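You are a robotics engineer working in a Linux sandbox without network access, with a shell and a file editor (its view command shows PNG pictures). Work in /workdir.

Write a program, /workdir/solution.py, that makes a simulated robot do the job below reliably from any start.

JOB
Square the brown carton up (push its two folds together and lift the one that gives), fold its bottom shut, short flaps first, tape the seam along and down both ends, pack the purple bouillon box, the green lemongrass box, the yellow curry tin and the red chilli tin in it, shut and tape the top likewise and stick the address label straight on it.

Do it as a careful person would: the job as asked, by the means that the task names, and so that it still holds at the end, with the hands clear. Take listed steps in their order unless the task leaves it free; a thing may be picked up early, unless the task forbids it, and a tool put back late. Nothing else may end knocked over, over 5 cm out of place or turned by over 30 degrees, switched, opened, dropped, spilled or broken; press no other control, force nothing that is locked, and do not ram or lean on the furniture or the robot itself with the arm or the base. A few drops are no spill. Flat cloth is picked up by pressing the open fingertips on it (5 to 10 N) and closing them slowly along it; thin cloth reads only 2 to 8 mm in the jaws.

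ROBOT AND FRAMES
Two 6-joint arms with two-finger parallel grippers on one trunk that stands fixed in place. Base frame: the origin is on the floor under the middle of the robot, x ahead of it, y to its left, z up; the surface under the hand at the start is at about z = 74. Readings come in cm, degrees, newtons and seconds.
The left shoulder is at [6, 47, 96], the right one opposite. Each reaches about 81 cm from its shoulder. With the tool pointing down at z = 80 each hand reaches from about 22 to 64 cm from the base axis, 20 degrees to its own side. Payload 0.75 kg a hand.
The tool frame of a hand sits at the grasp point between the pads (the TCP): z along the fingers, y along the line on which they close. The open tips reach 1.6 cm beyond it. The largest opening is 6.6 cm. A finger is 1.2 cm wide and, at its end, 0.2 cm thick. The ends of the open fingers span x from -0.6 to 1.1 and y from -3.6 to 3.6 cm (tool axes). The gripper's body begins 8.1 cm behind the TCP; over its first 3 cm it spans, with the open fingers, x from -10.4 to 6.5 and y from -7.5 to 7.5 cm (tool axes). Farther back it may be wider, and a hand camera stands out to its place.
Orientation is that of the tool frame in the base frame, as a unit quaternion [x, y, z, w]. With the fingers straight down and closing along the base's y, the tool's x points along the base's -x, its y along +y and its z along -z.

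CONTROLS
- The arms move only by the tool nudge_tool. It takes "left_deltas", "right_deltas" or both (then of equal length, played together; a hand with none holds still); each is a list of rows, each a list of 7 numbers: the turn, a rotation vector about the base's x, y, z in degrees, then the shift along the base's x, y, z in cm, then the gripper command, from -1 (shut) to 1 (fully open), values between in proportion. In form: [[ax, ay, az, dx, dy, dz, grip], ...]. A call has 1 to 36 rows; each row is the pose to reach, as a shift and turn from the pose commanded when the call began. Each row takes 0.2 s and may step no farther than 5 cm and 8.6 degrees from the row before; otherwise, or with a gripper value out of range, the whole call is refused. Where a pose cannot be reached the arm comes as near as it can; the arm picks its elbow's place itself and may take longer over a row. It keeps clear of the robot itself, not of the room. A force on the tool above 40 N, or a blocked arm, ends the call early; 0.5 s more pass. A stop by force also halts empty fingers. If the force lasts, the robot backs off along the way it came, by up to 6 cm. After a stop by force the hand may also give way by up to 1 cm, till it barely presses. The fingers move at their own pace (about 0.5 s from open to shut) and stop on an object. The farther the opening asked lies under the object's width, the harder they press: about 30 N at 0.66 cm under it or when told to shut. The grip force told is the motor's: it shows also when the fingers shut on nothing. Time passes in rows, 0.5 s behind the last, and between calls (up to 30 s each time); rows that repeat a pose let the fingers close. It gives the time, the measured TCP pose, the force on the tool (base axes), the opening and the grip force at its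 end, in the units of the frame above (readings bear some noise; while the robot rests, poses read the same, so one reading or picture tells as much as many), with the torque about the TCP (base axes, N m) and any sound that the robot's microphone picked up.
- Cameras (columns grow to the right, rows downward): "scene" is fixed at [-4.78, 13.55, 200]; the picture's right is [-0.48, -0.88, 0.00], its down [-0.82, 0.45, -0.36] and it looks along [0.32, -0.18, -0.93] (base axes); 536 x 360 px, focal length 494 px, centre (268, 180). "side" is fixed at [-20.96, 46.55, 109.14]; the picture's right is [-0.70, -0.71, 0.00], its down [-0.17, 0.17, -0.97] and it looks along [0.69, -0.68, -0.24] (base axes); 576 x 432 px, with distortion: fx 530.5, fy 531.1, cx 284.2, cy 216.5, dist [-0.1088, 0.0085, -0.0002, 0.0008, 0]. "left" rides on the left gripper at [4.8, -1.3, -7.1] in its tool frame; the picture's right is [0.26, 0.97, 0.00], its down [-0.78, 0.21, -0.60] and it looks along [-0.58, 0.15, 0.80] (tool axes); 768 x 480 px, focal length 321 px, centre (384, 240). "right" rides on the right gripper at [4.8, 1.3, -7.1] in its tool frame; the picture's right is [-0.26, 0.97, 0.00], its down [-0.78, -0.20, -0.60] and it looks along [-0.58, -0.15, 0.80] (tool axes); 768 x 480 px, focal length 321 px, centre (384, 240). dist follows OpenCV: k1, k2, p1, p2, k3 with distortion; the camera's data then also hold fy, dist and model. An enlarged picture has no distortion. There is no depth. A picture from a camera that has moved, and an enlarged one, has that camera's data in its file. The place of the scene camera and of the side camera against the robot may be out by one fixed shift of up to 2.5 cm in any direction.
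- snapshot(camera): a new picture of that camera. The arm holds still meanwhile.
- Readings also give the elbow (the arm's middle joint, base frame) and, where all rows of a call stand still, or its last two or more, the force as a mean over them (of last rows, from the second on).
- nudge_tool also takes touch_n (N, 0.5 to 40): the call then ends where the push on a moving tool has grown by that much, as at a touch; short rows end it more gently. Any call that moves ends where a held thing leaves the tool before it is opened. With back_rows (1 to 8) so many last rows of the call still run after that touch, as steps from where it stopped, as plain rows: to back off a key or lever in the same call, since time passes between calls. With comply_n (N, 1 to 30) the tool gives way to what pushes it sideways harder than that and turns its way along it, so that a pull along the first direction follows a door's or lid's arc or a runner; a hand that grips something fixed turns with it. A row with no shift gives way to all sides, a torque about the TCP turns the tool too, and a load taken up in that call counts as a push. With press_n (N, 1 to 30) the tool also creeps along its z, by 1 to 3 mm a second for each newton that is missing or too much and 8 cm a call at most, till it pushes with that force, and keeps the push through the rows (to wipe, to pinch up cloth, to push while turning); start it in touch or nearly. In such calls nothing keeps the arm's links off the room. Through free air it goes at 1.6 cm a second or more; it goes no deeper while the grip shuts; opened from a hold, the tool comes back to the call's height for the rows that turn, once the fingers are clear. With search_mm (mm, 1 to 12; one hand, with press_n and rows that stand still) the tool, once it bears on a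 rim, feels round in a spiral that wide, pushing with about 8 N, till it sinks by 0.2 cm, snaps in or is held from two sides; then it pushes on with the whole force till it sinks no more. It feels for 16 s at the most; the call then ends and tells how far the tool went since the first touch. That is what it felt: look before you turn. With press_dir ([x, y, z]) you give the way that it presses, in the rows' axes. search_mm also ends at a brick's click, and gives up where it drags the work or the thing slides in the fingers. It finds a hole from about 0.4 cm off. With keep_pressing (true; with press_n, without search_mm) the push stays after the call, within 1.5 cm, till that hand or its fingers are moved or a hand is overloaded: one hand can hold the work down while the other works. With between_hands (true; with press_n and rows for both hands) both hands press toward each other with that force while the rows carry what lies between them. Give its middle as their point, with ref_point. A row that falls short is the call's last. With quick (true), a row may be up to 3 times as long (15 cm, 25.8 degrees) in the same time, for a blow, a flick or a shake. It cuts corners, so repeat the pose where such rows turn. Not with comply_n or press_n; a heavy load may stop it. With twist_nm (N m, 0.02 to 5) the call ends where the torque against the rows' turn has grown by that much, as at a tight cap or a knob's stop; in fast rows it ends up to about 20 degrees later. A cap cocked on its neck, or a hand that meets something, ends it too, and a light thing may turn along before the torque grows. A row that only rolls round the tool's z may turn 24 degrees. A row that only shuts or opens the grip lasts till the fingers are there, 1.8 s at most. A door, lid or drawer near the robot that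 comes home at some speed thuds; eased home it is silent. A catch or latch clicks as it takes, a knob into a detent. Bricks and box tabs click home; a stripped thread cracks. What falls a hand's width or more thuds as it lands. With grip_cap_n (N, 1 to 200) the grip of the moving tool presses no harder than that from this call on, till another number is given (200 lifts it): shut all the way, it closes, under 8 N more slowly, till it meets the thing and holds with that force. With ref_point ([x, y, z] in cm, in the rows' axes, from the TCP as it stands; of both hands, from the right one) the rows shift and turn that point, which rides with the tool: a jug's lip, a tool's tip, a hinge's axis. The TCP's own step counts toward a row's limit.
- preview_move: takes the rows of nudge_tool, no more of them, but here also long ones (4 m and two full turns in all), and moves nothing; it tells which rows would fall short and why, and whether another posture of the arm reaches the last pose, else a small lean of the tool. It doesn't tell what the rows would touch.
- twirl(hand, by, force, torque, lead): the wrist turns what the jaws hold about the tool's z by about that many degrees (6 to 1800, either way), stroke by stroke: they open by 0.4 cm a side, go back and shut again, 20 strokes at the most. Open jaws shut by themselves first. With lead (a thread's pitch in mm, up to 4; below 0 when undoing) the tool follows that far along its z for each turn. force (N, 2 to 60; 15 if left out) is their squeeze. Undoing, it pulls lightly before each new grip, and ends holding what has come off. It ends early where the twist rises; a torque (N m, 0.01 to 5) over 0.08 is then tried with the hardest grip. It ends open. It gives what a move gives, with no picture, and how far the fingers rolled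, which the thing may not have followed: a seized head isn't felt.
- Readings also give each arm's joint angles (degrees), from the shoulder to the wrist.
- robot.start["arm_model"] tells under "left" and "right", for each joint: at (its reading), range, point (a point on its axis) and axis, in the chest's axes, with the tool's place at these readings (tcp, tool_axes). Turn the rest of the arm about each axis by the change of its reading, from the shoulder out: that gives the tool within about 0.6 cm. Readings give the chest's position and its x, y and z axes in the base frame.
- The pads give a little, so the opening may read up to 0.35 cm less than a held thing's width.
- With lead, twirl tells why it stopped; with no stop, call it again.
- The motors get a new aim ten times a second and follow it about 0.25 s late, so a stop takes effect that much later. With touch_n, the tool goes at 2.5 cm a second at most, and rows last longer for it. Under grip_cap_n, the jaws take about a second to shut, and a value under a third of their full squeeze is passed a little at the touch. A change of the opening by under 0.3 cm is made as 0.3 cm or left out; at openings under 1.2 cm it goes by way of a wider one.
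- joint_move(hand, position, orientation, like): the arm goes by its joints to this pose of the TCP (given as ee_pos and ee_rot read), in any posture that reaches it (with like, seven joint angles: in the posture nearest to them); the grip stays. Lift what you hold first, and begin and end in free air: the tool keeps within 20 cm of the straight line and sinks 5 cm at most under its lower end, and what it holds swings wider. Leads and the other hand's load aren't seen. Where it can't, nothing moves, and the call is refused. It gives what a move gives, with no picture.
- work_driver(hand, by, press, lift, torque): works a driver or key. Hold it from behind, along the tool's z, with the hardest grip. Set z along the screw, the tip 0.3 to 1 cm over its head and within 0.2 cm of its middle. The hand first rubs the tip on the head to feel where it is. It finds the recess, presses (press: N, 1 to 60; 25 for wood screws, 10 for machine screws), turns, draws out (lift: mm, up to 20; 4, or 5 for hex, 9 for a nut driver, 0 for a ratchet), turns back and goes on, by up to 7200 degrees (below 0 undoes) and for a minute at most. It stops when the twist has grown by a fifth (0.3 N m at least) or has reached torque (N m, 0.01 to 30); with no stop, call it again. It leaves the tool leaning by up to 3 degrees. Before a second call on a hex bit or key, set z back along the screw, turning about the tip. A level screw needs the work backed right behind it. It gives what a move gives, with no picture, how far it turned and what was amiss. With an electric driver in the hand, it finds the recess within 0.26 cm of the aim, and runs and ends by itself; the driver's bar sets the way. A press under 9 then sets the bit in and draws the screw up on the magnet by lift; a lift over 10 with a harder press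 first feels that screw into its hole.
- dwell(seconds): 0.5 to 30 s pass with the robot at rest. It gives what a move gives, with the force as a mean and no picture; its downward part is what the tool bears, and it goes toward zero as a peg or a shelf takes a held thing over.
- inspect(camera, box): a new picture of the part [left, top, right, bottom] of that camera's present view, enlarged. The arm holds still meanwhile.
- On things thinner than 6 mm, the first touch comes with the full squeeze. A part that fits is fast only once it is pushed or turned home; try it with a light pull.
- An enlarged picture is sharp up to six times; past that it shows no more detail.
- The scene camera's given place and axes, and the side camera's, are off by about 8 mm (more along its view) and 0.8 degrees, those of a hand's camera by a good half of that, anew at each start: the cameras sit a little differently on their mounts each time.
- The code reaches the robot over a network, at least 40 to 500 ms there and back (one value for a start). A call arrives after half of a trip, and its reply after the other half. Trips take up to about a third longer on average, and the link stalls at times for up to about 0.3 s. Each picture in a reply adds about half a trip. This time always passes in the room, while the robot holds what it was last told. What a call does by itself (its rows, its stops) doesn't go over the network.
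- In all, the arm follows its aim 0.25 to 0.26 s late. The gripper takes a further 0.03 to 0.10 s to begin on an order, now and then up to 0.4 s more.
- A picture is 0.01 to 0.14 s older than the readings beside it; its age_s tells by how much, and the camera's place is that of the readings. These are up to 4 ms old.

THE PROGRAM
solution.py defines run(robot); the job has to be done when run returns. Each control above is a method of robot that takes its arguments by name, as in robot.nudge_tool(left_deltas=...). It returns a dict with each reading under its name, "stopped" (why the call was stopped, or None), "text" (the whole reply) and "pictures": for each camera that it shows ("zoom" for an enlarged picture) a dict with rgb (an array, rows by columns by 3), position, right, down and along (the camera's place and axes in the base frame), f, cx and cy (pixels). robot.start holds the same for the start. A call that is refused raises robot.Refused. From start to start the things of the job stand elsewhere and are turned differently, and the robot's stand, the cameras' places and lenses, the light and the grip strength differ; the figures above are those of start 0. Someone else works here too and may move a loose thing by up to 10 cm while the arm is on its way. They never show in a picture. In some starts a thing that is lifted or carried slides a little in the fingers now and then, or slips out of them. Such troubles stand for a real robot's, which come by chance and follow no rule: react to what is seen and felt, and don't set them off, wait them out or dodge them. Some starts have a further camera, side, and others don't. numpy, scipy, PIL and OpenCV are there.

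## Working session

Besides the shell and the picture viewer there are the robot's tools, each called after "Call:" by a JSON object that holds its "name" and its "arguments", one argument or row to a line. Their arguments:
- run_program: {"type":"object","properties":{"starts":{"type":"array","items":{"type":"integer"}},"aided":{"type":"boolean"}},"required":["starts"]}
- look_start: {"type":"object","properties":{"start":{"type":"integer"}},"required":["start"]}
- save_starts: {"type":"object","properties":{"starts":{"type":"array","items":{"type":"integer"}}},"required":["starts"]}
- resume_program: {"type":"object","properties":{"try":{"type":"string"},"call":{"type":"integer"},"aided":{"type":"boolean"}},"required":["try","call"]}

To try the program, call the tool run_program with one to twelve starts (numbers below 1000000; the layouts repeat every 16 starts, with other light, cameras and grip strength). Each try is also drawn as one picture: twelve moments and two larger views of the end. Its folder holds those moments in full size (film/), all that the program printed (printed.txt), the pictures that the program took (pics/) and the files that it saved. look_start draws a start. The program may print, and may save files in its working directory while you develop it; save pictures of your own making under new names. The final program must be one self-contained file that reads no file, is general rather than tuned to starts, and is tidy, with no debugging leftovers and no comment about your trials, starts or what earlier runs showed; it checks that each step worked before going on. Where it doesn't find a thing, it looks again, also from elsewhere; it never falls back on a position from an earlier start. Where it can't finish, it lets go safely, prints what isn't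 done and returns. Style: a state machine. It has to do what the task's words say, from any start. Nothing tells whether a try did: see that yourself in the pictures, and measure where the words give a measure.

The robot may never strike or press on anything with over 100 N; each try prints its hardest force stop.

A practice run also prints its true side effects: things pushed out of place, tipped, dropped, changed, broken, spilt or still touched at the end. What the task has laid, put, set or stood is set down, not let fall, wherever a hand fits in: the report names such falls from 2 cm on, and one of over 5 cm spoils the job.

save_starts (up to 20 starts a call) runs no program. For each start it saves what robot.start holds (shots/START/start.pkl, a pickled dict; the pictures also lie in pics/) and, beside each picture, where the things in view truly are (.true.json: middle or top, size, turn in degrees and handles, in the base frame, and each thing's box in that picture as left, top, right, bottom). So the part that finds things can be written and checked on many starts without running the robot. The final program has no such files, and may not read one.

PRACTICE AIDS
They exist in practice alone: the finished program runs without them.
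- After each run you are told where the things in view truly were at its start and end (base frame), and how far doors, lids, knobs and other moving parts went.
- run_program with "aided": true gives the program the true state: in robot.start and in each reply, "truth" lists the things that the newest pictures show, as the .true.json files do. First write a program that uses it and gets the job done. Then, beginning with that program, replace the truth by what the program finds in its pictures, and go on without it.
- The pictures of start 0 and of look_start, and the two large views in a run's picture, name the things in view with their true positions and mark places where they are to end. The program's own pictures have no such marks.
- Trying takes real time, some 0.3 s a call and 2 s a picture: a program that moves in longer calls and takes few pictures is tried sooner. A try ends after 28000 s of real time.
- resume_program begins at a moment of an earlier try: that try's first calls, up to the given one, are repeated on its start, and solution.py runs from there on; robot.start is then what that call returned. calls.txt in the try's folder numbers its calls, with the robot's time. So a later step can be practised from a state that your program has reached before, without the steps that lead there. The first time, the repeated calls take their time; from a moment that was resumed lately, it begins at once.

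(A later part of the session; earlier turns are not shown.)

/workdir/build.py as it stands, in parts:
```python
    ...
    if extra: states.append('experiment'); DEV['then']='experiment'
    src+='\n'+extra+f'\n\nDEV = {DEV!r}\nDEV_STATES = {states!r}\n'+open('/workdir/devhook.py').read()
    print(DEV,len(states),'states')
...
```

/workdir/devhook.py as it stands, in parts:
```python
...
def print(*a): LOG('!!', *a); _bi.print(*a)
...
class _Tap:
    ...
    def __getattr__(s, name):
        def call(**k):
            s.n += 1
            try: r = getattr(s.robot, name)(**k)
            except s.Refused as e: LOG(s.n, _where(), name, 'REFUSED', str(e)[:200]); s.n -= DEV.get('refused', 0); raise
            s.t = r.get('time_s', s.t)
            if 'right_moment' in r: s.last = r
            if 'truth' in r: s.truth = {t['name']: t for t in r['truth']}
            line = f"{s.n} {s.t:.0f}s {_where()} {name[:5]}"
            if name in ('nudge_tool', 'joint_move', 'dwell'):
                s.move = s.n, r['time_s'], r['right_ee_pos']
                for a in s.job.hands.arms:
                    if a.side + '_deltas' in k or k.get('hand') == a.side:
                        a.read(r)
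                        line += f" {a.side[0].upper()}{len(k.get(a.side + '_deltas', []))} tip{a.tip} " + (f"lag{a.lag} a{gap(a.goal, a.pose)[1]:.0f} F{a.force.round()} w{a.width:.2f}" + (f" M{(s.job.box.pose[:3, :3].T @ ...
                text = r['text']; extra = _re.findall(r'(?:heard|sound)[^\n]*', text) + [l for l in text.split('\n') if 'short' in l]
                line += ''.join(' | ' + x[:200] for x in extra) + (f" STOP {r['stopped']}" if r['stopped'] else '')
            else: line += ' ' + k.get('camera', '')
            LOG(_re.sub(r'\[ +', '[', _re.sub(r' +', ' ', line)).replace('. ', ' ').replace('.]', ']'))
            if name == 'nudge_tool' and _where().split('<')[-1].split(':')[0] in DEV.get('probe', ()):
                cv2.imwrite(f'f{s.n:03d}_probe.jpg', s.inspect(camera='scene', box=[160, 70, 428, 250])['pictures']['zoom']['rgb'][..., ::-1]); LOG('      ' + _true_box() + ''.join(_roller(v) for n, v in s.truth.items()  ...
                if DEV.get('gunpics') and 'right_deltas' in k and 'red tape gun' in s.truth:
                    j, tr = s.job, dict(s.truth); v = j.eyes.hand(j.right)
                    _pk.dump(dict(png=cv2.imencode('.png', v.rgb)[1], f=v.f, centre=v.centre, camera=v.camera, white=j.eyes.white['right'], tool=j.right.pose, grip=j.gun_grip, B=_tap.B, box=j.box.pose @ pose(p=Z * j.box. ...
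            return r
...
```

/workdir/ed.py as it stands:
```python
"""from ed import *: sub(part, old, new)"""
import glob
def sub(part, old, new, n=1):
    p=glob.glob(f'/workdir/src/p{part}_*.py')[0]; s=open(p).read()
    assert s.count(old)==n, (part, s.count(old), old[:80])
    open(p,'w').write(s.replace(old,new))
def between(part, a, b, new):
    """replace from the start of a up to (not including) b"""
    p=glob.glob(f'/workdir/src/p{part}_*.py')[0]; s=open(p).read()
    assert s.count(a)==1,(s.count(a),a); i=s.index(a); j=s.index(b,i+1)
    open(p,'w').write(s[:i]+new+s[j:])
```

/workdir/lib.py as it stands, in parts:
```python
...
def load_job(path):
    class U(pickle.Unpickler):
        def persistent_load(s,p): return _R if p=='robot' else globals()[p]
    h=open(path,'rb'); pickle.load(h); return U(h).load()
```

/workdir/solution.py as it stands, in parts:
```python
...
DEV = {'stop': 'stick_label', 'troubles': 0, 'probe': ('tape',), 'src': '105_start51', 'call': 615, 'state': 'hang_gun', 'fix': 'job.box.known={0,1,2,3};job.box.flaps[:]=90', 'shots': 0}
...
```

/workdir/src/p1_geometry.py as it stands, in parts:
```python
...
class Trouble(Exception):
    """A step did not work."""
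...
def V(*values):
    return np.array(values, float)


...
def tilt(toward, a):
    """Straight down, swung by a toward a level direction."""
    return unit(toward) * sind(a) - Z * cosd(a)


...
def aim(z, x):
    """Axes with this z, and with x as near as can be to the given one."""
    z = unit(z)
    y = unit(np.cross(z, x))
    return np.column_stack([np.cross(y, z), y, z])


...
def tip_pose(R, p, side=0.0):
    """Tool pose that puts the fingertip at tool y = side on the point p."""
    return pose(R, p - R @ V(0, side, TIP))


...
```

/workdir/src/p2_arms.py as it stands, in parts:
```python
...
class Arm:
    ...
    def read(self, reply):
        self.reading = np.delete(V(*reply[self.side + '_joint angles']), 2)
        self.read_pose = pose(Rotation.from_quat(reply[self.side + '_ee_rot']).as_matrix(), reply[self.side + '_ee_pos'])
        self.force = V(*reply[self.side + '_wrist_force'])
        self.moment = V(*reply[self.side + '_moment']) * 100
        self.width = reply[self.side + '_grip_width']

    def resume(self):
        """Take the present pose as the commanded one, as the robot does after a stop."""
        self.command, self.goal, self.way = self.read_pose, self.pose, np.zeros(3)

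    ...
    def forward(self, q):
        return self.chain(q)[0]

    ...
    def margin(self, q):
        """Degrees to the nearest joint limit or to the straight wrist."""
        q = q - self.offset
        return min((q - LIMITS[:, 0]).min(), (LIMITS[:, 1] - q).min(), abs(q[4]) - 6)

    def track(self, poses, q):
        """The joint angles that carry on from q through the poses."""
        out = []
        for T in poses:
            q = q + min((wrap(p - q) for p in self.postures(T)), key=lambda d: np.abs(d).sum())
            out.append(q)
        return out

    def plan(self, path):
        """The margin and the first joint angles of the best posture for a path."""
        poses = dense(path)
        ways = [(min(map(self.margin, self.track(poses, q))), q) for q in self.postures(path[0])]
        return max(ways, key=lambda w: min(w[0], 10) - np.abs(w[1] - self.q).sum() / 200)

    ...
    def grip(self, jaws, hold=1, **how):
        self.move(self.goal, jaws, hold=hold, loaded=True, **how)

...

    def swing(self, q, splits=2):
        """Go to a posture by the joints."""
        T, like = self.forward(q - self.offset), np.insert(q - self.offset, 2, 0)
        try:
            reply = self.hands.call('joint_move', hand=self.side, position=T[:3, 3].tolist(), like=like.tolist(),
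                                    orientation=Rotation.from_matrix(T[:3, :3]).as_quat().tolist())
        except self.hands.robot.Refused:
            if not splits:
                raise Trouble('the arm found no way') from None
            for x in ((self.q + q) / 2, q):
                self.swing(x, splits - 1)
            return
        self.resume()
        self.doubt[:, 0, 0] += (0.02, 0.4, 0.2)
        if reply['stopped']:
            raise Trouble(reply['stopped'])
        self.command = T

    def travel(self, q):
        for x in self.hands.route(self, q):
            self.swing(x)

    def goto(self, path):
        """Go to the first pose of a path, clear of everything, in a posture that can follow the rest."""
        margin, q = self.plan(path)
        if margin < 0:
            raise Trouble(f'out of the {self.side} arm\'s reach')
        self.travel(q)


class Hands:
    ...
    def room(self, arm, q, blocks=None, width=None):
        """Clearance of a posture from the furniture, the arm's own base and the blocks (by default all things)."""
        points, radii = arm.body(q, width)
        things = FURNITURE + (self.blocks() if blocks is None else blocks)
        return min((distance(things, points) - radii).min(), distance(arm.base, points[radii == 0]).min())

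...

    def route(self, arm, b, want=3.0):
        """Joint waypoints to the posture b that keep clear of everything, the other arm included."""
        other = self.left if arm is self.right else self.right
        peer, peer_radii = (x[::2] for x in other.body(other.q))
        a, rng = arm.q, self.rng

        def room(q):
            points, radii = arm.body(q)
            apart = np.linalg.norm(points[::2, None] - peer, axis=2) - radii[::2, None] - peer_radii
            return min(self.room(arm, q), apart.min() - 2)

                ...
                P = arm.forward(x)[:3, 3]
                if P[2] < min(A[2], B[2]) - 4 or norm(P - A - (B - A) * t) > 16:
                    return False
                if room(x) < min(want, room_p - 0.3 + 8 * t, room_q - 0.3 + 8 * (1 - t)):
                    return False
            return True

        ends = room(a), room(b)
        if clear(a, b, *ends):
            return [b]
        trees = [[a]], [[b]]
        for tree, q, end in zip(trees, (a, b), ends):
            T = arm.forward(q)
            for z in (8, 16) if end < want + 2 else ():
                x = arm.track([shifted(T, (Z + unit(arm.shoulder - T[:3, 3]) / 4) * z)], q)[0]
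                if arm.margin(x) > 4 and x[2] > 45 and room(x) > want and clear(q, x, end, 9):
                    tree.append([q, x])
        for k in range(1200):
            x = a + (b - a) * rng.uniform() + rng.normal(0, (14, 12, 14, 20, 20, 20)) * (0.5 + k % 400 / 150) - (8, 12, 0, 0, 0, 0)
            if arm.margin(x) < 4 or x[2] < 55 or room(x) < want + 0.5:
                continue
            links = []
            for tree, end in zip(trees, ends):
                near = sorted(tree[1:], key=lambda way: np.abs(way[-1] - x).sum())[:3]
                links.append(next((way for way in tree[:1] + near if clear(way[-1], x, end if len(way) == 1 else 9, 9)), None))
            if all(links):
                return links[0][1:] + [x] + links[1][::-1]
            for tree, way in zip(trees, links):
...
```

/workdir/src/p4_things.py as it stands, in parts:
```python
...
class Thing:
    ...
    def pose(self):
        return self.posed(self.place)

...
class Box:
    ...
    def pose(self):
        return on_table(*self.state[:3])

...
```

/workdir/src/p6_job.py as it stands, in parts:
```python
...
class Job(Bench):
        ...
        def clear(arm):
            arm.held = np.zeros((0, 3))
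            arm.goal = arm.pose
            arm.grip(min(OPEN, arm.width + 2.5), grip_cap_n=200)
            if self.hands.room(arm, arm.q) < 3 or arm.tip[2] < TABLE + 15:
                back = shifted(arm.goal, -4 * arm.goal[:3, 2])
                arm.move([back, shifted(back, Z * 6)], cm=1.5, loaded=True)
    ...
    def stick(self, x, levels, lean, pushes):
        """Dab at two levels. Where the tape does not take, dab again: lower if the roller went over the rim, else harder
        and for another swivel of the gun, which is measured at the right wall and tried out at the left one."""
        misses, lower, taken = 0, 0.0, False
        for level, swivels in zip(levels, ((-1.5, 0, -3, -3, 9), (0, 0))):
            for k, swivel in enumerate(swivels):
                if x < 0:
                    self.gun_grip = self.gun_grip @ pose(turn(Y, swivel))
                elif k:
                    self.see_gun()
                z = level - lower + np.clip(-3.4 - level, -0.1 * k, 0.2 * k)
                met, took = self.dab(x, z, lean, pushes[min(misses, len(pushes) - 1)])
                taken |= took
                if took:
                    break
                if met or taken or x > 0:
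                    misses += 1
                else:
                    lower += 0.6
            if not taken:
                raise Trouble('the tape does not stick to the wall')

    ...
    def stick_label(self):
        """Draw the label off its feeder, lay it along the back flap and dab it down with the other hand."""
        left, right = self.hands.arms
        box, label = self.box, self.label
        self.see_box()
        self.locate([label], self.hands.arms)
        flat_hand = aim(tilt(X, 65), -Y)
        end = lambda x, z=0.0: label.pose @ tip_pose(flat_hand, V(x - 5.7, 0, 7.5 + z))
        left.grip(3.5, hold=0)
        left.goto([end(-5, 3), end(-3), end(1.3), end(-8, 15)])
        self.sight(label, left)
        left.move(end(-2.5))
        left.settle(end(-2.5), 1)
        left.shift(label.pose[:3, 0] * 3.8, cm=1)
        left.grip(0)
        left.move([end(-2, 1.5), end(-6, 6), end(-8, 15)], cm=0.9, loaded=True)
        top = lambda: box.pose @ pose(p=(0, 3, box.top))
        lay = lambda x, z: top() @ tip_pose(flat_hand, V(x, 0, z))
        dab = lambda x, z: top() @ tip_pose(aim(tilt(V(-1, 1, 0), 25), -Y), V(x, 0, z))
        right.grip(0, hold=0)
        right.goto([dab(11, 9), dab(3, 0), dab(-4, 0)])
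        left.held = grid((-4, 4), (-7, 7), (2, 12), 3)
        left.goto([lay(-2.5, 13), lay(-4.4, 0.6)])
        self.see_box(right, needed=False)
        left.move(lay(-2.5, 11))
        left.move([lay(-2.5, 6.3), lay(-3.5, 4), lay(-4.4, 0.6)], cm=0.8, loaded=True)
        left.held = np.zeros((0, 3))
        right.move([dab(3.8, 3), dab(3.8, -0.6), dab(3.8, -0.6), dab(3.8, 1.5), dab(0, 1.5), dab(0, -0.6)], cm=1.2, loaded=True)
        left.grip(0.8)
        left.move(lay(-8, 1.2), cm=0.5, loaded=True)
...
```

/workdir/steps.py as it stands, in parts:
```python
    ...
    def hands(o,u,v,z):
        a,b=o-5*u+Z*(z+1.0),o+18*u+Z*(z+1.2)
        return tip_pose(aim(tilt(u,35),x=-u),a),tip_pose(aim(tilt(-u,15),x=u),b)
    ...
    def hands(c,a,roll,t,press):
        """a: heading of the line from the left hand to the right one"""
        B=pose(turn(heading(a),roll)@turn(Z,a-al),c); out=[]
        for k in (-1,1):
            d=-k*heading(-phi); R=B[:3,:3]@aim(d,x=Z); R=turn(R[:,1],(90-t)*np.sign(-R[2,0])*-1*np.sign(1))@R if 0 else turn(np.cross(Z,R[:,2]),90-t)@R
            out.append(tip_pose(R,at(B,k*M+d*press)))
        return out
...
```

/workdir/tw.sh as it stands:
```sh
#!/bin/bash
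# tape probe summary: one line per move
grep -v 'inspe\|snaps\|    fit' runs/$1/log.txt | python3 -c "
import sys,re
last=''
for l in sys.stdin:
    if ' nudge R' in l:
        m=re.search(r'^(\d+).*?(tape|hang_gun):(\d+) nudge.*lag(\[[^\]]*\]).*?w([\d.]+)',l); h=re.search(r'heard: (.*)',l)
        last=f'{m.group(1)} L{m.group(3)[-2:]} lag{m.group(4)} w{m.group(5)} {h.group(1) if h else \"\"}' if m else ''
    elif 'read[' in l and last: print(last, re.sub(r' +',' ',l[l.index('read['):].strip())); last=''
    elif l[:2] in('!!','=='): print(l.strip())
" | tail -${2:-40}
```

```bash
cd /workdir && ./tw.sh 125_start51 20; grep coverage runs/125_start51/log.txt; cat src/p5_bench.py
```

```text
644 L74 lag[0.3 0.1 1 ] w2.19  read[14.6 -0.1 -4.2] G20.9 true[14. 0.6 -4.2] lean -6 read -7
646 L74 lag[0.2 0.1 0.9] w2.19  read[14.9 0. -1.7] G20.5 true[14.2 0.4 -1.6] lean -5 read -7
648 L74 lag[-0.6 1.8 0.5] w2.30 rip read[10.9 0.1 -1. ] G21.0 true[12. 0.9 -1.6] lean -3 read -10
650 L74 lag[0.2 0.2 1 ] w2.19  read[14.5 -0.2 -1.7] G21.3 true[13.7 0.6 -1.8] lean -6 read -7
652 L75 lag[0.3 -0 0.7] w2.19  read[ 9.8 -0.1 2.6] G21.4 true[9. 0.7 2.2] lean 5 read 5
658 L78 lag[0.1 0.4 -1.3] w2.19 rip, rip, rip, rip read[1.8 0.8 0.9] G21.9 true[0.9 0.4 0.9] lean 5 read 5
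667 L88 lag[0.3 0.2 -0.1] w2.19 rip, rip, rip, rip read[-10.2 0.3 2.5] G21.2 true[-10.7 -0.4 2.5] lean 9 read 7
669 L89 lag[0.5 0 1 ] w2.19  read[-14.7 0.1 1.4] G21.0 true[-15.1 -0.6 0.8] lean 59 read 58
671 L91 lag[0.4 0.2 1 ] w2.19  read[-14.2 -0.2 -0.9] G20.9 true[-14.6 -0.4 -1.5] lean 59 read 59
673 L91 lag[1.3 -0.3 0.9] w2.30 rip read[-11.3 0.6 -0.6] G21.3 true[-12.7 0.9 -2.5] lean 56 read 60
675 L91 lag[0.4 -0.1 0.9] w2.30  read[-14.6 0.5 -1.2] G21.0 true[-16.2 0.7 -3.1] lean 54 read 58
677 L91 lag[0.5 0.2 0.9] w2.27  read[-14.3 0.1 -2.6] G21.2 true[-15.9 0.5 -4.5] lean 55 read 59
679 L91 lag[1.2 0 1 ] w2.30 rip read[-11.2 0.3 -2.6] G21.3 true[-12.8 0.4 -4.7] lean 55 read 60
681 L91 lag[0.4 0.2 0.9] w2.30  read[-14.5 0.2 -2.9] G21.0 true[-16. 0.5 -4.8] lean 54 read 59
683 L94 lag[0.9 -0.2 0.6] w2.30  read[-10.9 0.6 -2.7] G20.8 true[-12.8 0.9 -4.4] lean 43 read 48
685 L94 lag[1.2 -0.4 0.5] w2.30 snap read[-10.9 0.5 -2.8] G21.0 true[-12.8 0.9 -4.1] lean 36 read 40
687 L99 lag[0.2 -0.1 0.9] w2.30  read[-14.9 0.2 2.6] G21.5 true[-17.1 0.7 1.2] lean 37 read 42
== return_gun at call 689 t 1307 cpu 2
== check_tape at call 698 t 1338 cpu 2
== stick_label at call 711 t 1359 cpu 3
    coverage 1.0
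    coverage 1.0
    coverage 1.0


# ----------------------------------------------------------------- the bench

class Bench:
    """What is known of the table: finds the things and moves the goods about."""

    def __init__(self, robot):
        self.hands = Hands(robot)
        self.eyes = Eyes(self.hands)
        self.left, self.right = self.hands.arms
        self.goods, self.flat, self.gun, self.label = new_things()
        self.packed, self.failed, self.box = [], [], None
        self.edge, self.border, self.work = None, None, None
        self.put_back = None

    @property
    def loose(self):
        return [good for good in self.goods if good not in self.packed]

    def note(self, thing):
        self.hands.obstacles[thing.name] = thing.blocks()

    def park(self, *arms):
        for arm in arms:
            if np.abs(arm.reading - PARKED).max() > 5:
                arm.travel(PARKED + arm.offset)

    def peek(self, arm, target, sides):
        """A hand camera's picture of a point, from one of the offsets in sides."""
        poses = [arm.look_pose(target + side, target, heading(a) + Z / 5) for side in sides for a in range(0, 360, 30)]
        poses = [T for T in poses if self.hands.allows(arm, [T], room=3)]
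        if not poses:
            raise Trouble('no place to look from')
        arm.goto([arm.choose(poses, lambda T: [T])])
        return self.eyes.hand(arm)

    def views(self, region, arms):
        """Pictures of a region: from the scene camera, again with the free arms out of its way, then from their cameras."""
        yield self.eyes.scene()
        self.park(*arms)
        yield self.eyes.scene()
        x0, x1, y0, y1 = region
        for y in np.interp((0.5, 0.2, 0.8), (0, 1), (y0, y1)):
            target = V((x0 + x1) / 2, y, TABLE)
            arm = min(arms, key=lambda arm: norm(arm.shoulder - target))
            yield self.peek(arm, target, [unit((arm.shoulder - target) * (1, 1, 0)) * d + Z * 38 for d in (10, 18, 26)])
            self.park(arm)

    def confirm(self, thing, view, place):
        """Measure a thing that a picture suggests at a place."""
        if place is None:
            return False
        close = view if view.arm else self.eyes.scene(at(thing.posed(place), thing.solids))
        if thing.fit([close], place, 1.0):
            self.note(thing)
            return True
        return False

    def locate(self, things, arms):
        missing = list(things)
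        for view in self.views(np.array([t.region for t in things]).mean(0), arms):
            missing = [t for t in missing if not self.confirm(t, view, t.seek(view))]
            if not missing:
                return
        raise Trouble('did not find the ' + ' and the '.join(t.name for t in missing))

    def sight(self, thing, arm):
        """A last look with the hand that is about to take a thing."""
        expected, views = thing.place, [self.eyes.hand(arm)]
        if not (thing.fit(views, expected, 0.6, 10) or thing.fit(views + [self.eyes.scene(thing.points)], expected, 0.6, 10)):
            raise Trouble(f'the {thing.name} is not where it was')
        self.note(thing)

    def see_box(self, *arms, needed=True):
        """Fit the carton to the scene camera's picture and to those of the given hands; gives the pictures."""
        views = [self.eyes.scene(self.box.points)] + [self.eyes.hand(arm) for arm in arms]
        found = self.box.fit(views, 0.68 if needed else 0.58)
        if needed and not (found or self.box.fit([self.eyes.scene()] + views, 0.55, wide=True)):
            raise Trouble('the carton does not look as it should')
        self.note(self.box)
        return views

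    # Moving the goods

    def grasps(self, good, arm, place, kinds, blocks=None):
        """The grasps (tool poses in the thing's frame) by which an arm can take a good at a place, but none that has failed twice."""
        for kind in kinds:
            for side in good.sides(20):
                K = good.grasp(side, *kind)
                T = on_table(*place) @ K
                if sum(a is arm and (gap(T, F) < (1.5, 30)).all() for a, F in self.failed) < 2 and self.can_hold(good, arm, T, blocks):
                    yield K

    def can_hold(self, good, arm, T, blocks=None):
        return self.hands.allows(arm, [shifted(T, Z * 6), T], blocks or self.hands.blocks([good.name]), good.width + 1.7)

    def packing_grasps(self, good, place, blocks=None):
        return self.grasps(good, self.right, place, [(30, 0), (18, 0)] if good.round else [(8, 0.7), (0, 2), (14, 0)], blocks)

    def moving_grasps(self, good, arm, place, blocks=None):
        kinds = [(15, 0), (30, 0), (-15, 0), (-28, 0)] if good.round else [(0, 0), (15, 0), (0, 2), (28, 1), (-15, 0), (0, 0, 14), (0, 0, -14)]
        return self.grasps(good, arm, place, kinds, blocks)

    def packable(self, good, place, blocks=None):
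        return next(self.packing_grasps(good, place, blocks), None) is not None

    def later_blocks(self):
        """What will stand on the table, apart from the goods, while the carton is packed."""
        box = Box(self.work + Y, 90, True)
        box.flaps[[FRONT, BACK]] = -28
        return box.blocks() + self.gun.blocks() + self.label.blocks()

    def gettable(self, good, place):
        blocks = self.later_blocks()
        return self.packable(good, place, blocks) or next(self.moving_grasps(good, self.left, place, blocks), None) is not None

    def free_places(self, good, keep_clear):
        """Places on the table with room for a good, the nearest first."""
        blocks, places = self.hands.blocks([good.name]), []
        for x in np.arange(self.edge + 2.5, 60, 1.5):
            for y in np.arange(-30, 22, 1.5):
                for yaw in [0] if good.round else range(0, 180, 15):
                    hull = at(on_table(x, y, yaw), good.hull[good.hull[:, 2] == 0] + Z)
                    if hull[:, 0].min() > self.edge - 0.5 and hull[:, 0].max() < 62 and hull[:, 1].max() < self.border:
                        room = min(distance(blocks, hull).min(), distance(keep_clear, hull).min() + 1.2)
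                        if room > 1.5:
                            places.append((norm(good.place[:2] - (x, y)) - 2.5 * min(room, 4), x, y, yaw))
        return [V(*place[1:]) for place in sorted(places)]

    def plan_move(self, good, keep_clear, suits):
        """Arm, grasp and goal for moving a good to a place that suits, or None."""
        grasps = [(arm, K) for arm in self.hands.arms for K in self.moving_grasps(good, arm, good.place)]
        places = self.free_places(good, keep_clear) if grasps else []
        for spare, place in [(spare, place) for spare in (0.7, 0.2) for place in places]:
            if all(suits(place + spare * d) for d in (Y, X, -Y, -X, 0)):
                for arm, K in grasps:
                    for yaw in sorted(good.sides(40), key=lambda yaw: abs(wrap(place[2] + yaw - good.place[2]))):
                        if self.can_hold(good, arm, on_table(*place + (0, 0, yaw)) @ K):
                            return arm, K, place + (0, 0, yaw)
        return None

    def take(self, good, arm, K):
        other = self.left if arm is self.right else self.right
        self.park(other)
        arm.grip(min(OPEN, good.width + 1.7), hold=0)
        arm.goto([shifted(good.pose @ K, Z * 6), good.pose @ K])
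        arm.move(shifted(good.pose @ K, Z * 4.5))
        self.sight(good, arm)
        T = good.pose @ K
        arm.move(shifted(T, Z * 4))
        arm.settle(shifted(T, Z * 4))
        self.failed.append((arm, T))
        for z in (1.3, 0):
            lag = arm.lag[2]
            arm.shift(Z * (T[2, 3] + z - arm.pose[2, 3]), cm=1.0, loaded=True)
            if arm.lag[2] < min(lag, 0) - 0.75 and arm.pose[2, 3] - T[2, 3] > 1:
                raise Trouble(f'the hand has met something over the {good.name}')
        arm.grip(0, hold=3, grip_cap_n=22 if good.round else 12)
        if abs(arm.width - good.width) > 0.8:
            raise Trouble(f'missed the {good.name}')
        self.failed.clear()
        K = inv(good.pose) @ arm.pose
        arm.held, origin = at(inv(K), good.hull), good.place
        self.put_back = lambda: self.set_down(good, arm, K, origin)
        del self.hands.obstacles[good.name]
        arm.shift(Z * 6, cm=2, carrying=True)

    def check_grip(self, good, arm):
        if abs(arm.width - good.width) > 0.8:
            self.put_back = None
            raise Trouble(f'lost the {good.name}')

    def release(self, good, arm):
        self.put_back, arm.held = None, np.zeros((0, 3))
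        arm.grip(min(OPEN, good.width + 0.8), grip_cap_n=200)

    def set_down(self, good, arm, K, place):
        self.check_grip(good, arm)
        T = on_table(*place) @ K
        arm.goto([shifted(T, Z * 6), T])
        self.check_grip(good, arm)
        arm.move([shifted(T, Z * 1.5), shifted(T, Z * 0.7), T], cm=1.5, loaded=True, carrying=True)
        self.release(good, arm)
        good.place = place
        self.note(good)
        arm.shift(Z * 7, loaded=True)

    def move_good(self, good, arm, K, place):
        self.take(good, arm, K)
        self.set_down(good, arm, K, place)
        self.park(arm)

    def move_aside(self, good, keep_clear):
        """Take a good out of the way, to a place from which it can be packed later."""
        later = self.later_blocks() + self.hands.blocks([good.name, 'carton'])
        plan = good is self.loose[0] and self.plan_move(good, keep_clear, lambda place: self.packable(good, place, later))
        plan = plan or self.plan_move(good, keep_clear, lambda place: self.gettable(good, place))
        if plan:
            self.move_good(good, *plan)
        return bool(plan)

    def bring_in_reach(self, good):
        """Move a good to where the right hand can take it, after moving one that blocks this."""
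        keep_clear, suits = self.box.blocks(), lambda place: self.packable(good, place)
        plan = self.plan_move(good, keep_clear, suits)
        if plan:
            return self.move_good(good, *plan)
        for other in self.loose[1:]:
            del self.hands.obstacles[other.name]
            plan = self.plan_move(good, keep_clear, suits)
            self.note(other)
            wanted = plan and [block(on_table(*place), (-7.5, 7.5), (-6, 6), (0, 5)) for place in (plan[2], good.place)]
            if plan and self.move_aside(other, keep_clear + wanted):
                return None
        raise Trouble(f'no way to get at the {good.name}')
```

```bash
cd /workdir && sed -i 's/((-1.5, 0, -3, -3, 9), (0, 0))/((-1, 0, -3, -3, 10), (0, 0))/' src/p6_job.py; for f in runs/116_*/log.txt; do grep -B1 -A3 'REFUSED' $f | grep 'joint' | sed "s/joint_move REFUSED.*/REF/; s/ joint [LR]0//; s/^[0-9]* \([0-9]*s \)\?//" | awk -v f=$f 'BEGIN{split(f,a,"/"); printf "%s: ", substr(a[2],10)} {sub(/^[a-z_:0-9<]* /, (NR==1||$1!=p)?"\n  "substr($1,1,10)" ":""); printf "%s | ", $0; p=$1}'; echo; done 2>/dev/null | tr -d '\n' | sed 's/\([0-9][0-9]: \)/\n\1/g; s/  [a-z_:0-9<]* / /g' | cut -c1-900; echo; grep -n '^71[0-4]' runs/116_start66/calls.txt | cut -c1-300
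```

```text
64: stick_labe tip[34 -6.1 110.6] q[60 10 88 21 19 -81] | stick_labe REF | stick_labe REF | stick_labe tip[37.9 -7.5 112.1] q[58 14 86 31 8 -66] | stick_labe tip[42.7 -7.4 113.8] q[57 18 83 42 -4 -50] | stick_labe tip[52.9 -1.6 113.9] q[54 25 78 66 -27 -22] | 
65: square:148 REF | square:148 tip[51.7 57.7 113.1] q[-14 -17 124 -22 -5 22] | square:148 tip[44.7 24.9 120.2] q[13 -9 128 -43 -63 44] | square:148 tip[32 7.2 102.5] q[34 12 124 -68 -69 41] | stick_labe tip[34.3 -8 121.8] q[57 10 78 53 20 -54] | stick_labe REF | stick_labe tip[44.1 -3.6 119.5] q[54 12 84 68 -2 -44] | stick_labe tip[52 5.8 114.4] q[50 13 90 81 -25 -33] | stick_labe tip[39.8 -1.1 116.4] q[63 6 97 72 -23 -46] | stick_labe tip[51.9 45.9 113.5] q[15 -13 129 55 -38 -129] | stick_labe REF | stick_labe tip[55.5 19.2 105.9] q[40 9 106 78 -30 -65] | stick_labe tip[41 -9.5 96.5] q[65 32 82 102 -22 -2] | 
66: square:148 REF | square:148 tip[48.7 64.8 112.9] q[-22 -18 122 -18 3 8] | square:148 tip[53 41.6 120.2] q[-5 -12 124 -39 -43 20] | square:148 tip[32.1 7.2 102.6] q[34 11 124 -68 -69 41] | stick_labe tip[38.5 -1 108.5] q[60 11 82 -18 38 -124] | stick_labe REF | stick_labe tip[46.5 -3.7 110.2] q[50 18 84 39 5 -74] | stick_labe REF | stick_labe REF | 
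67: take:1156< tip[58.1 -22.8 100.5] q[32 31 56 -21 75 -23] | take:1156< REF | take:1156< tip[33.7 4.3 106.8] q[77 30 56 -47 76 -19] | take:1156< REF | take:1156< tip[14.9 10.9 110.9] q[99 30 56 -59 77 -17] | take:1156< REF | pack:1938 tip[17.4 1.3 144.5] q[63 -1 55 50 44 2] | REF | pack:1938 tip[31.4 2.2 114.6] q[57 13 65 18 63 50] | tip[40.2 -14.6 94.1] q[50 25 76 -15 82 98] | stick_labe tip[43.8 17.4 98.1] q[46 5 104 -27 44 -113] | stick_labe REF | stick_labe tip[47.5 3.2 105.8] q[44 13 91 22 17 -68] | stick_labe REF | stick_labe tip[52.2 1.9 110.9] q[43 17 85 45 4 -43] | stick_labe tip[57.8 4.6 114.6] q[43 21 79 74 -10 -23] | stick_labe tip[61.5 7.6 117 ] q[42 24 69 104 -20 -14] | 
68: 
69: square:148 tip[42.7 66 116.8] q[-20 -27 118 -34 26 10] | square:148 REF | square:148 tip[53.3 40.1 121.8] q[2 -17 117 -47 -20 27] | square:148 tip[37.7 14.3 122.7] q[24 -7 117 -59 -66 44] | square:148 tip[32.3 7 103 ] q[34 11 123 -68 -69 41] | pack:1938 REF | tip[32.9 4.4 89.5] q[62 42 54 1 74 60] | pack:1938 tip[38 5.8 104.5] q[57 25 64 6 51 -48] | tip[39.9 -14.5 94.2] q[37 24 77 15 81 -97] | 
70: 
71: pack:1938 REF | tip[33.3 -47.4 93.1] q[33 -2 131 -47 78 93] | pack:1938 tip[31.3 -56.4 117.6] q[26 -12 131 -94 115 25] | tip[24.3 -52.3 110.1] q[34 -24 122 -49 115 51] | 
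76: pack:1938 REF | tip[41.1 12.9 113.4] q[62 30 52 -11 33 -46] | pack:1938 tip[31.8 -2 146.6] q[63 -1 60 -20 19 -93] | tip[39.6 -13.9 94.4] q[38 25 75 15 82 -98] | stick_labe tip[25.1 -16.2 115.9] q[69 19 74 48 15 -47] | stick_labe REF | stick_labe tip[34.1 -12.8 118.9] q[66 17 78 58 -5 -37] | stick_labe tip[42.3 -4.4 122.1] q[63 14 82 70 -26 -26] | stick_labe tip[50.1 5.3 108.7] q[59 22 85 92 -51 3] | 
77: 
78: 
79: stick_labe tip[39.6 -0.1 105.5] q[52 11 90 16 29 -105] | stick_labe REF | stick_labe tip[36.4 -10.5 113 ] q[62 17 84 36 -1 -68] | stick_labe REF | stick_labe tip[35.2 -12.8 115.2] q[68 20 82 50 -16 -54] | stick_labe tip[34.4 -13 116.5] q[73 23 79 63 -31 -38] | stick_labe tip[55.1 2.7 127.1] q[46 19 69 67 -13 -29] | 

710:710 1133.0 s joint_move
711:711 1133.8 s inspect
712:712 1134.3 s snapshot
713:713 1134.7 s snapshot
714:714 1136.1 s nudge_tool
```

```bash
cd /workdir && python3 - <<'EOF'
from ed import *
between(2,"    def swing(self, q, splits=2):","    def goto(self, path):",'''    def swing(self, q, splits=2):
        """Go to a posture by the joints, in shorter legs if the robot refuses; tells whether it got there."""
        T, like = self.forward(q - self.offset), np.insert(q - self.offset, 2, 0)
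        try:
            reply = self.hands.call('joint_move', hand=self.side, position=T[:3, 3].tolist(), like=like.tolist(),
                                    orientation=Rotation.from_matrix(T[:3, :3]).as_quat().tolist())
        except self.hands.robot.Refused:
            return splits > 0 and all(self.swing(x, splits - 1) for x in ((self.q + q) / 2, q))
        self.resume()
        self.doubt[:, 0, 0] += (0.02, 0.4, 0.2)
        if reply['stopped']:
            raise Trouble(reply['stopped'])
        self.command = T
        return True

    def travel(self, q):
        if not any(all(self.swing(x) for x in self.hands.route(self, q, detour=k > 0)) for k in range(5)):
            raise Trouble(f'the {self.side} arm found no way')

''')
sub(2,"def route(self, arm, b, want=3.0):","def route(self, arm, b, detour, want=3.0):")
sub(2,"        if clear(a, b, *ends):\n","        if not detour and clear(a, b, *ends):\n")
sub(2,"if arm.margin(x) < 4 or x[2] < 55 or room(x) < want + 0.5:","if arm.margin(x) < 4 or x[2] < 55 or x[0] > 85 or room(x) < want + 0.5:")
sub(6,'''        left.grip(3.5, hold=0)
        left.goto([end(-5, 3), end(-3), end(1.3), end(-8, 15)])
''','''        top = lambda: box.pose @ pose(p=(0, 3, box.top))
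        lay = lambda x, z: top() @ tip_pose(flat_hand, V(x, 0, z))
        dab = lambda x, z: top() @ tip_pose(aim(tilt(V(-1, 1, 0), 25), -Y), V(x, 0, z))
        left.grip(3.5, hold=0)
        left.goto([end(-5, 3), end(-3), end(1.3), end(-8, 15), lay(-2.5, 13), lay(-4.4, 0.6)])
''')
sub(6,'''cm=0.9, loaded=True)
        top = lambda: box.pose @ pose(p=(0, 3, box.top))
        lay = lambda x, z: top() @ tip_pose(flat_hand, V(x, 0, z))
        dab = lambda x, z: top() @ tip_pose(aim(tilt(V(-1, 1, 0), 25), -Y), V(x, 0, z))
''','''cm=0.9, loaded=True)
''')
s=open('devhook.py').read().replace("s.n -= DEV.get('refused', 0)","s.n -= 1"); open('devhook.py','w').write(s)
EOF
grep -n "route(\|swing(" src/*.py dry.py | grep -v "def "; cat > tmp/lb.py <<'EOF'
from lib import *
for f in sorted(glob.glob('runs/1[01][56]_start*/job_*_stick_label.pkl')):
    try: job=load_job(f)
    except Exception as e: continue
    box,label,left=job.box,job.label,job.left
    flat_hand = aim(tilt(X, 65), -Y)
    end = lambda x, z=0.0: label.pose @ tip_pose(flat_hand, V(x - 5.7, 0, 7.5 + z))
    top = lambda: box.pose @ pose(p=(0, 3, box.top))
    lay = lambda x, z: top() @ tip_pose(flat_hand, V(x, 0, z))
    path=[end(-5, 3), end(-3), end(1.3), end(-8, 15), lay(-2.5, 13), lay(-4.4, 0.6)]
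    m,q=left.plan(path); tr=left.track(path,q)
    print(f.split('/')[1], label.place.round(), f'm{m:.0f}', q.round(), tr[-1].round(), round(left.plan(path[:4])[0]))
EOF
PYTHONPATH=.:$PYTHONPATH python3 tmp/lb.py | sort -u -k1,1 | tr -s ' '
```

```text
src/p2_arms.py:196:            return splits > 0 and all(self.swing(x, splits - 1) for x in ((self.q + q) / 2, q))
src/p2_arms.py:205:        if not any(all(self.swing(x) for x in self.hands.route(self, q, detour=k > 0)) for k in range(5)):
105_start49 [58. 9. 5.] m13 [ 62. 41. 94. 93. -56. 39.] [ 65. 42. 89. 52. -23. 49.] 18
105_start53 [ 57. 12. -24.] m12 [ 44. 27. 125. 28. -39. 76.] [ 64. 42. 89. 57. -25. 46.] 16
105_start56 [ 63. 22. -14.] m16 [ 33. 27. 125. 27. -39. 77.] [ 65. 45. 84. 65. -25. 39.] 18
105_start58 [57. 13. 2.] m9 [ 60. 35. 108. 84. -53. 48.] [ 64. 42. 89. 49. -22. 51.] 22
105_start59 [ 64. 15. -11.] m9 [ 43. 32. 112. 51. -38. 60.] [ 64. 42. 90. 49. -23. 51.] 24
105_start60 [53. 11. -3.] m12 [ 63. 32. 113. 81. -53. 51.] [ 66. 42. 89. 58. -25. 45.] 28
105_start63 [59. 16. 9.] m10 [ 57. 37. 102. 90. -56. 44.] [ 64. 43. 87. 54. -23. 47.] 23
106_start51 [58. 19. 10.] m15 [ 57. 35. 108. 89. -57. 47.] [ 64. 44. 85. 59. -23. 43.] 23
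115_start51 [58. 19. 10.] m15 [ 57. 35. 108. 89. -57. 47.] [ 64. 44. 85. 59. -23. 43.] 23
116_start64 [55. 8. 1.] m10 [ 65. 39. 99. 91. -56. 42.] [ 64. 43. 88. 51. -22. 49.] 20
116_start65 [57. 9. 4.] m17 [ 62. 41. 94. 93. -56. 39.] [ 66. 42. 90. 58. -26. 46.] 18
116_start66 [56. 8. 5.] m8 [ 65. 42. 92. 96. -59. 38.] [ 63. 42. 88. 50. -22. 50.] 16
116_start67 [58. 19. 10.] m16 [ 57. 35. 108. 89. -57. 47.] [ 64. 43. 87. 59. -24. 44.] 24
116_start69 [ 57. 12. -24.] m8 [ 44. 27. 126. 30. -40. 75.] [ 63. 43. 88. 48. -21. 52.] 17
116_start70 [61. 20. 1.] m12 [ 48. 30. 117. 68. -47. 56.] [ 65. 42. 88. 56. -24. 47.] 31
116_start76 [53. 11. -3.] m16 [ 63. 32. 113. 81. -53. 52.] [ 66. 42. 90. 63. -28. 43.] 28
116_start79 [59. 16. 9.] m15 [ 57. 37. 102. 90. -56. 43.] [ 67. 43. 87. 64. -27. 41.] 23
```

```bash
cd /workdir && ls && ls src runs | tail -40 && wc -l src/*.py && cat build.py
```

```text
__pycache__
base.py
build.py
devhook.py
dry.py
ed.py
eyes.py
flip.py
layout.py
lg.py
lib.py
mont.py
pics
pnp.py
runs
shots
solution.py
src
start0
steps.py
tl.sh
tmp
tw.sh
xl.sh
105_start63
106_start51
107_start51
108_start51
109_start51
110_start51
111_start51
112_start51
113_start51
114_start51
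115_start51
116_start64
116_start65
116_start66
116_start67
116_start68
116_start69
116_start70
116_start71
116_start76
116_start77
116_start78
116_start79
117_start68
118_start51
119_start51
120_start51
121_start51
122_start51
123_start51
124_start68
125_start51

src:
p1_geometry.py
p2_arms.py
p3_vision.py
p4_things.py
p5_bench.py
p6_job.py
   163 src/p1_geometry.py
   340 src/p2_arms.py
   276 src/p3_vision.py
   227 src/p4_things.py
   216 src/p5_bench.py
   815 src/p6_job.py
  2037 total
"""python3 build.py [final | key=value ...]"""
import sys,glob,re
src=''.join(open(f).read() for f in sorted(glob.glob('/workdir/src/p*.py')))
if sys.argv[1:]!=['final']:
    DEV={}
    for a in sys.argv[1:]:
        k,v=a.split('=',1)
        try: DEV[k]=eval(v) if k!='fix' else v
        except (NameError,SyntaxError): DEV[k]=v
    job=src[src.index('class Job(Bench)'):]
    states=sorted(n for n in set(re.findall(r"'(\w+)'",job)) if f'    def {n}(self):' in job)
    extra=open(f'/workdir/tmp/{DEV["x"]}.py').read()+'\nJob.experiment=experiment\n' if 'x' in DEV else ''
    if extra: states.append('experiment'); DEV['then']='experiment'
    src+='\n'+extra+f'\n\nDEV = {DEV!r}\nDEV_STATES = {states!r}\n'+open('/workdir/devhook.py').read()
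    print(DEV,len(states),'states')
compile(src,'solution.py','exec'); open('/workdir/solution.py','w').write(src)
import runpy,os; os.chdir('/workdir/tmp'); runpy.run_path('/workdir/solution.py')
```

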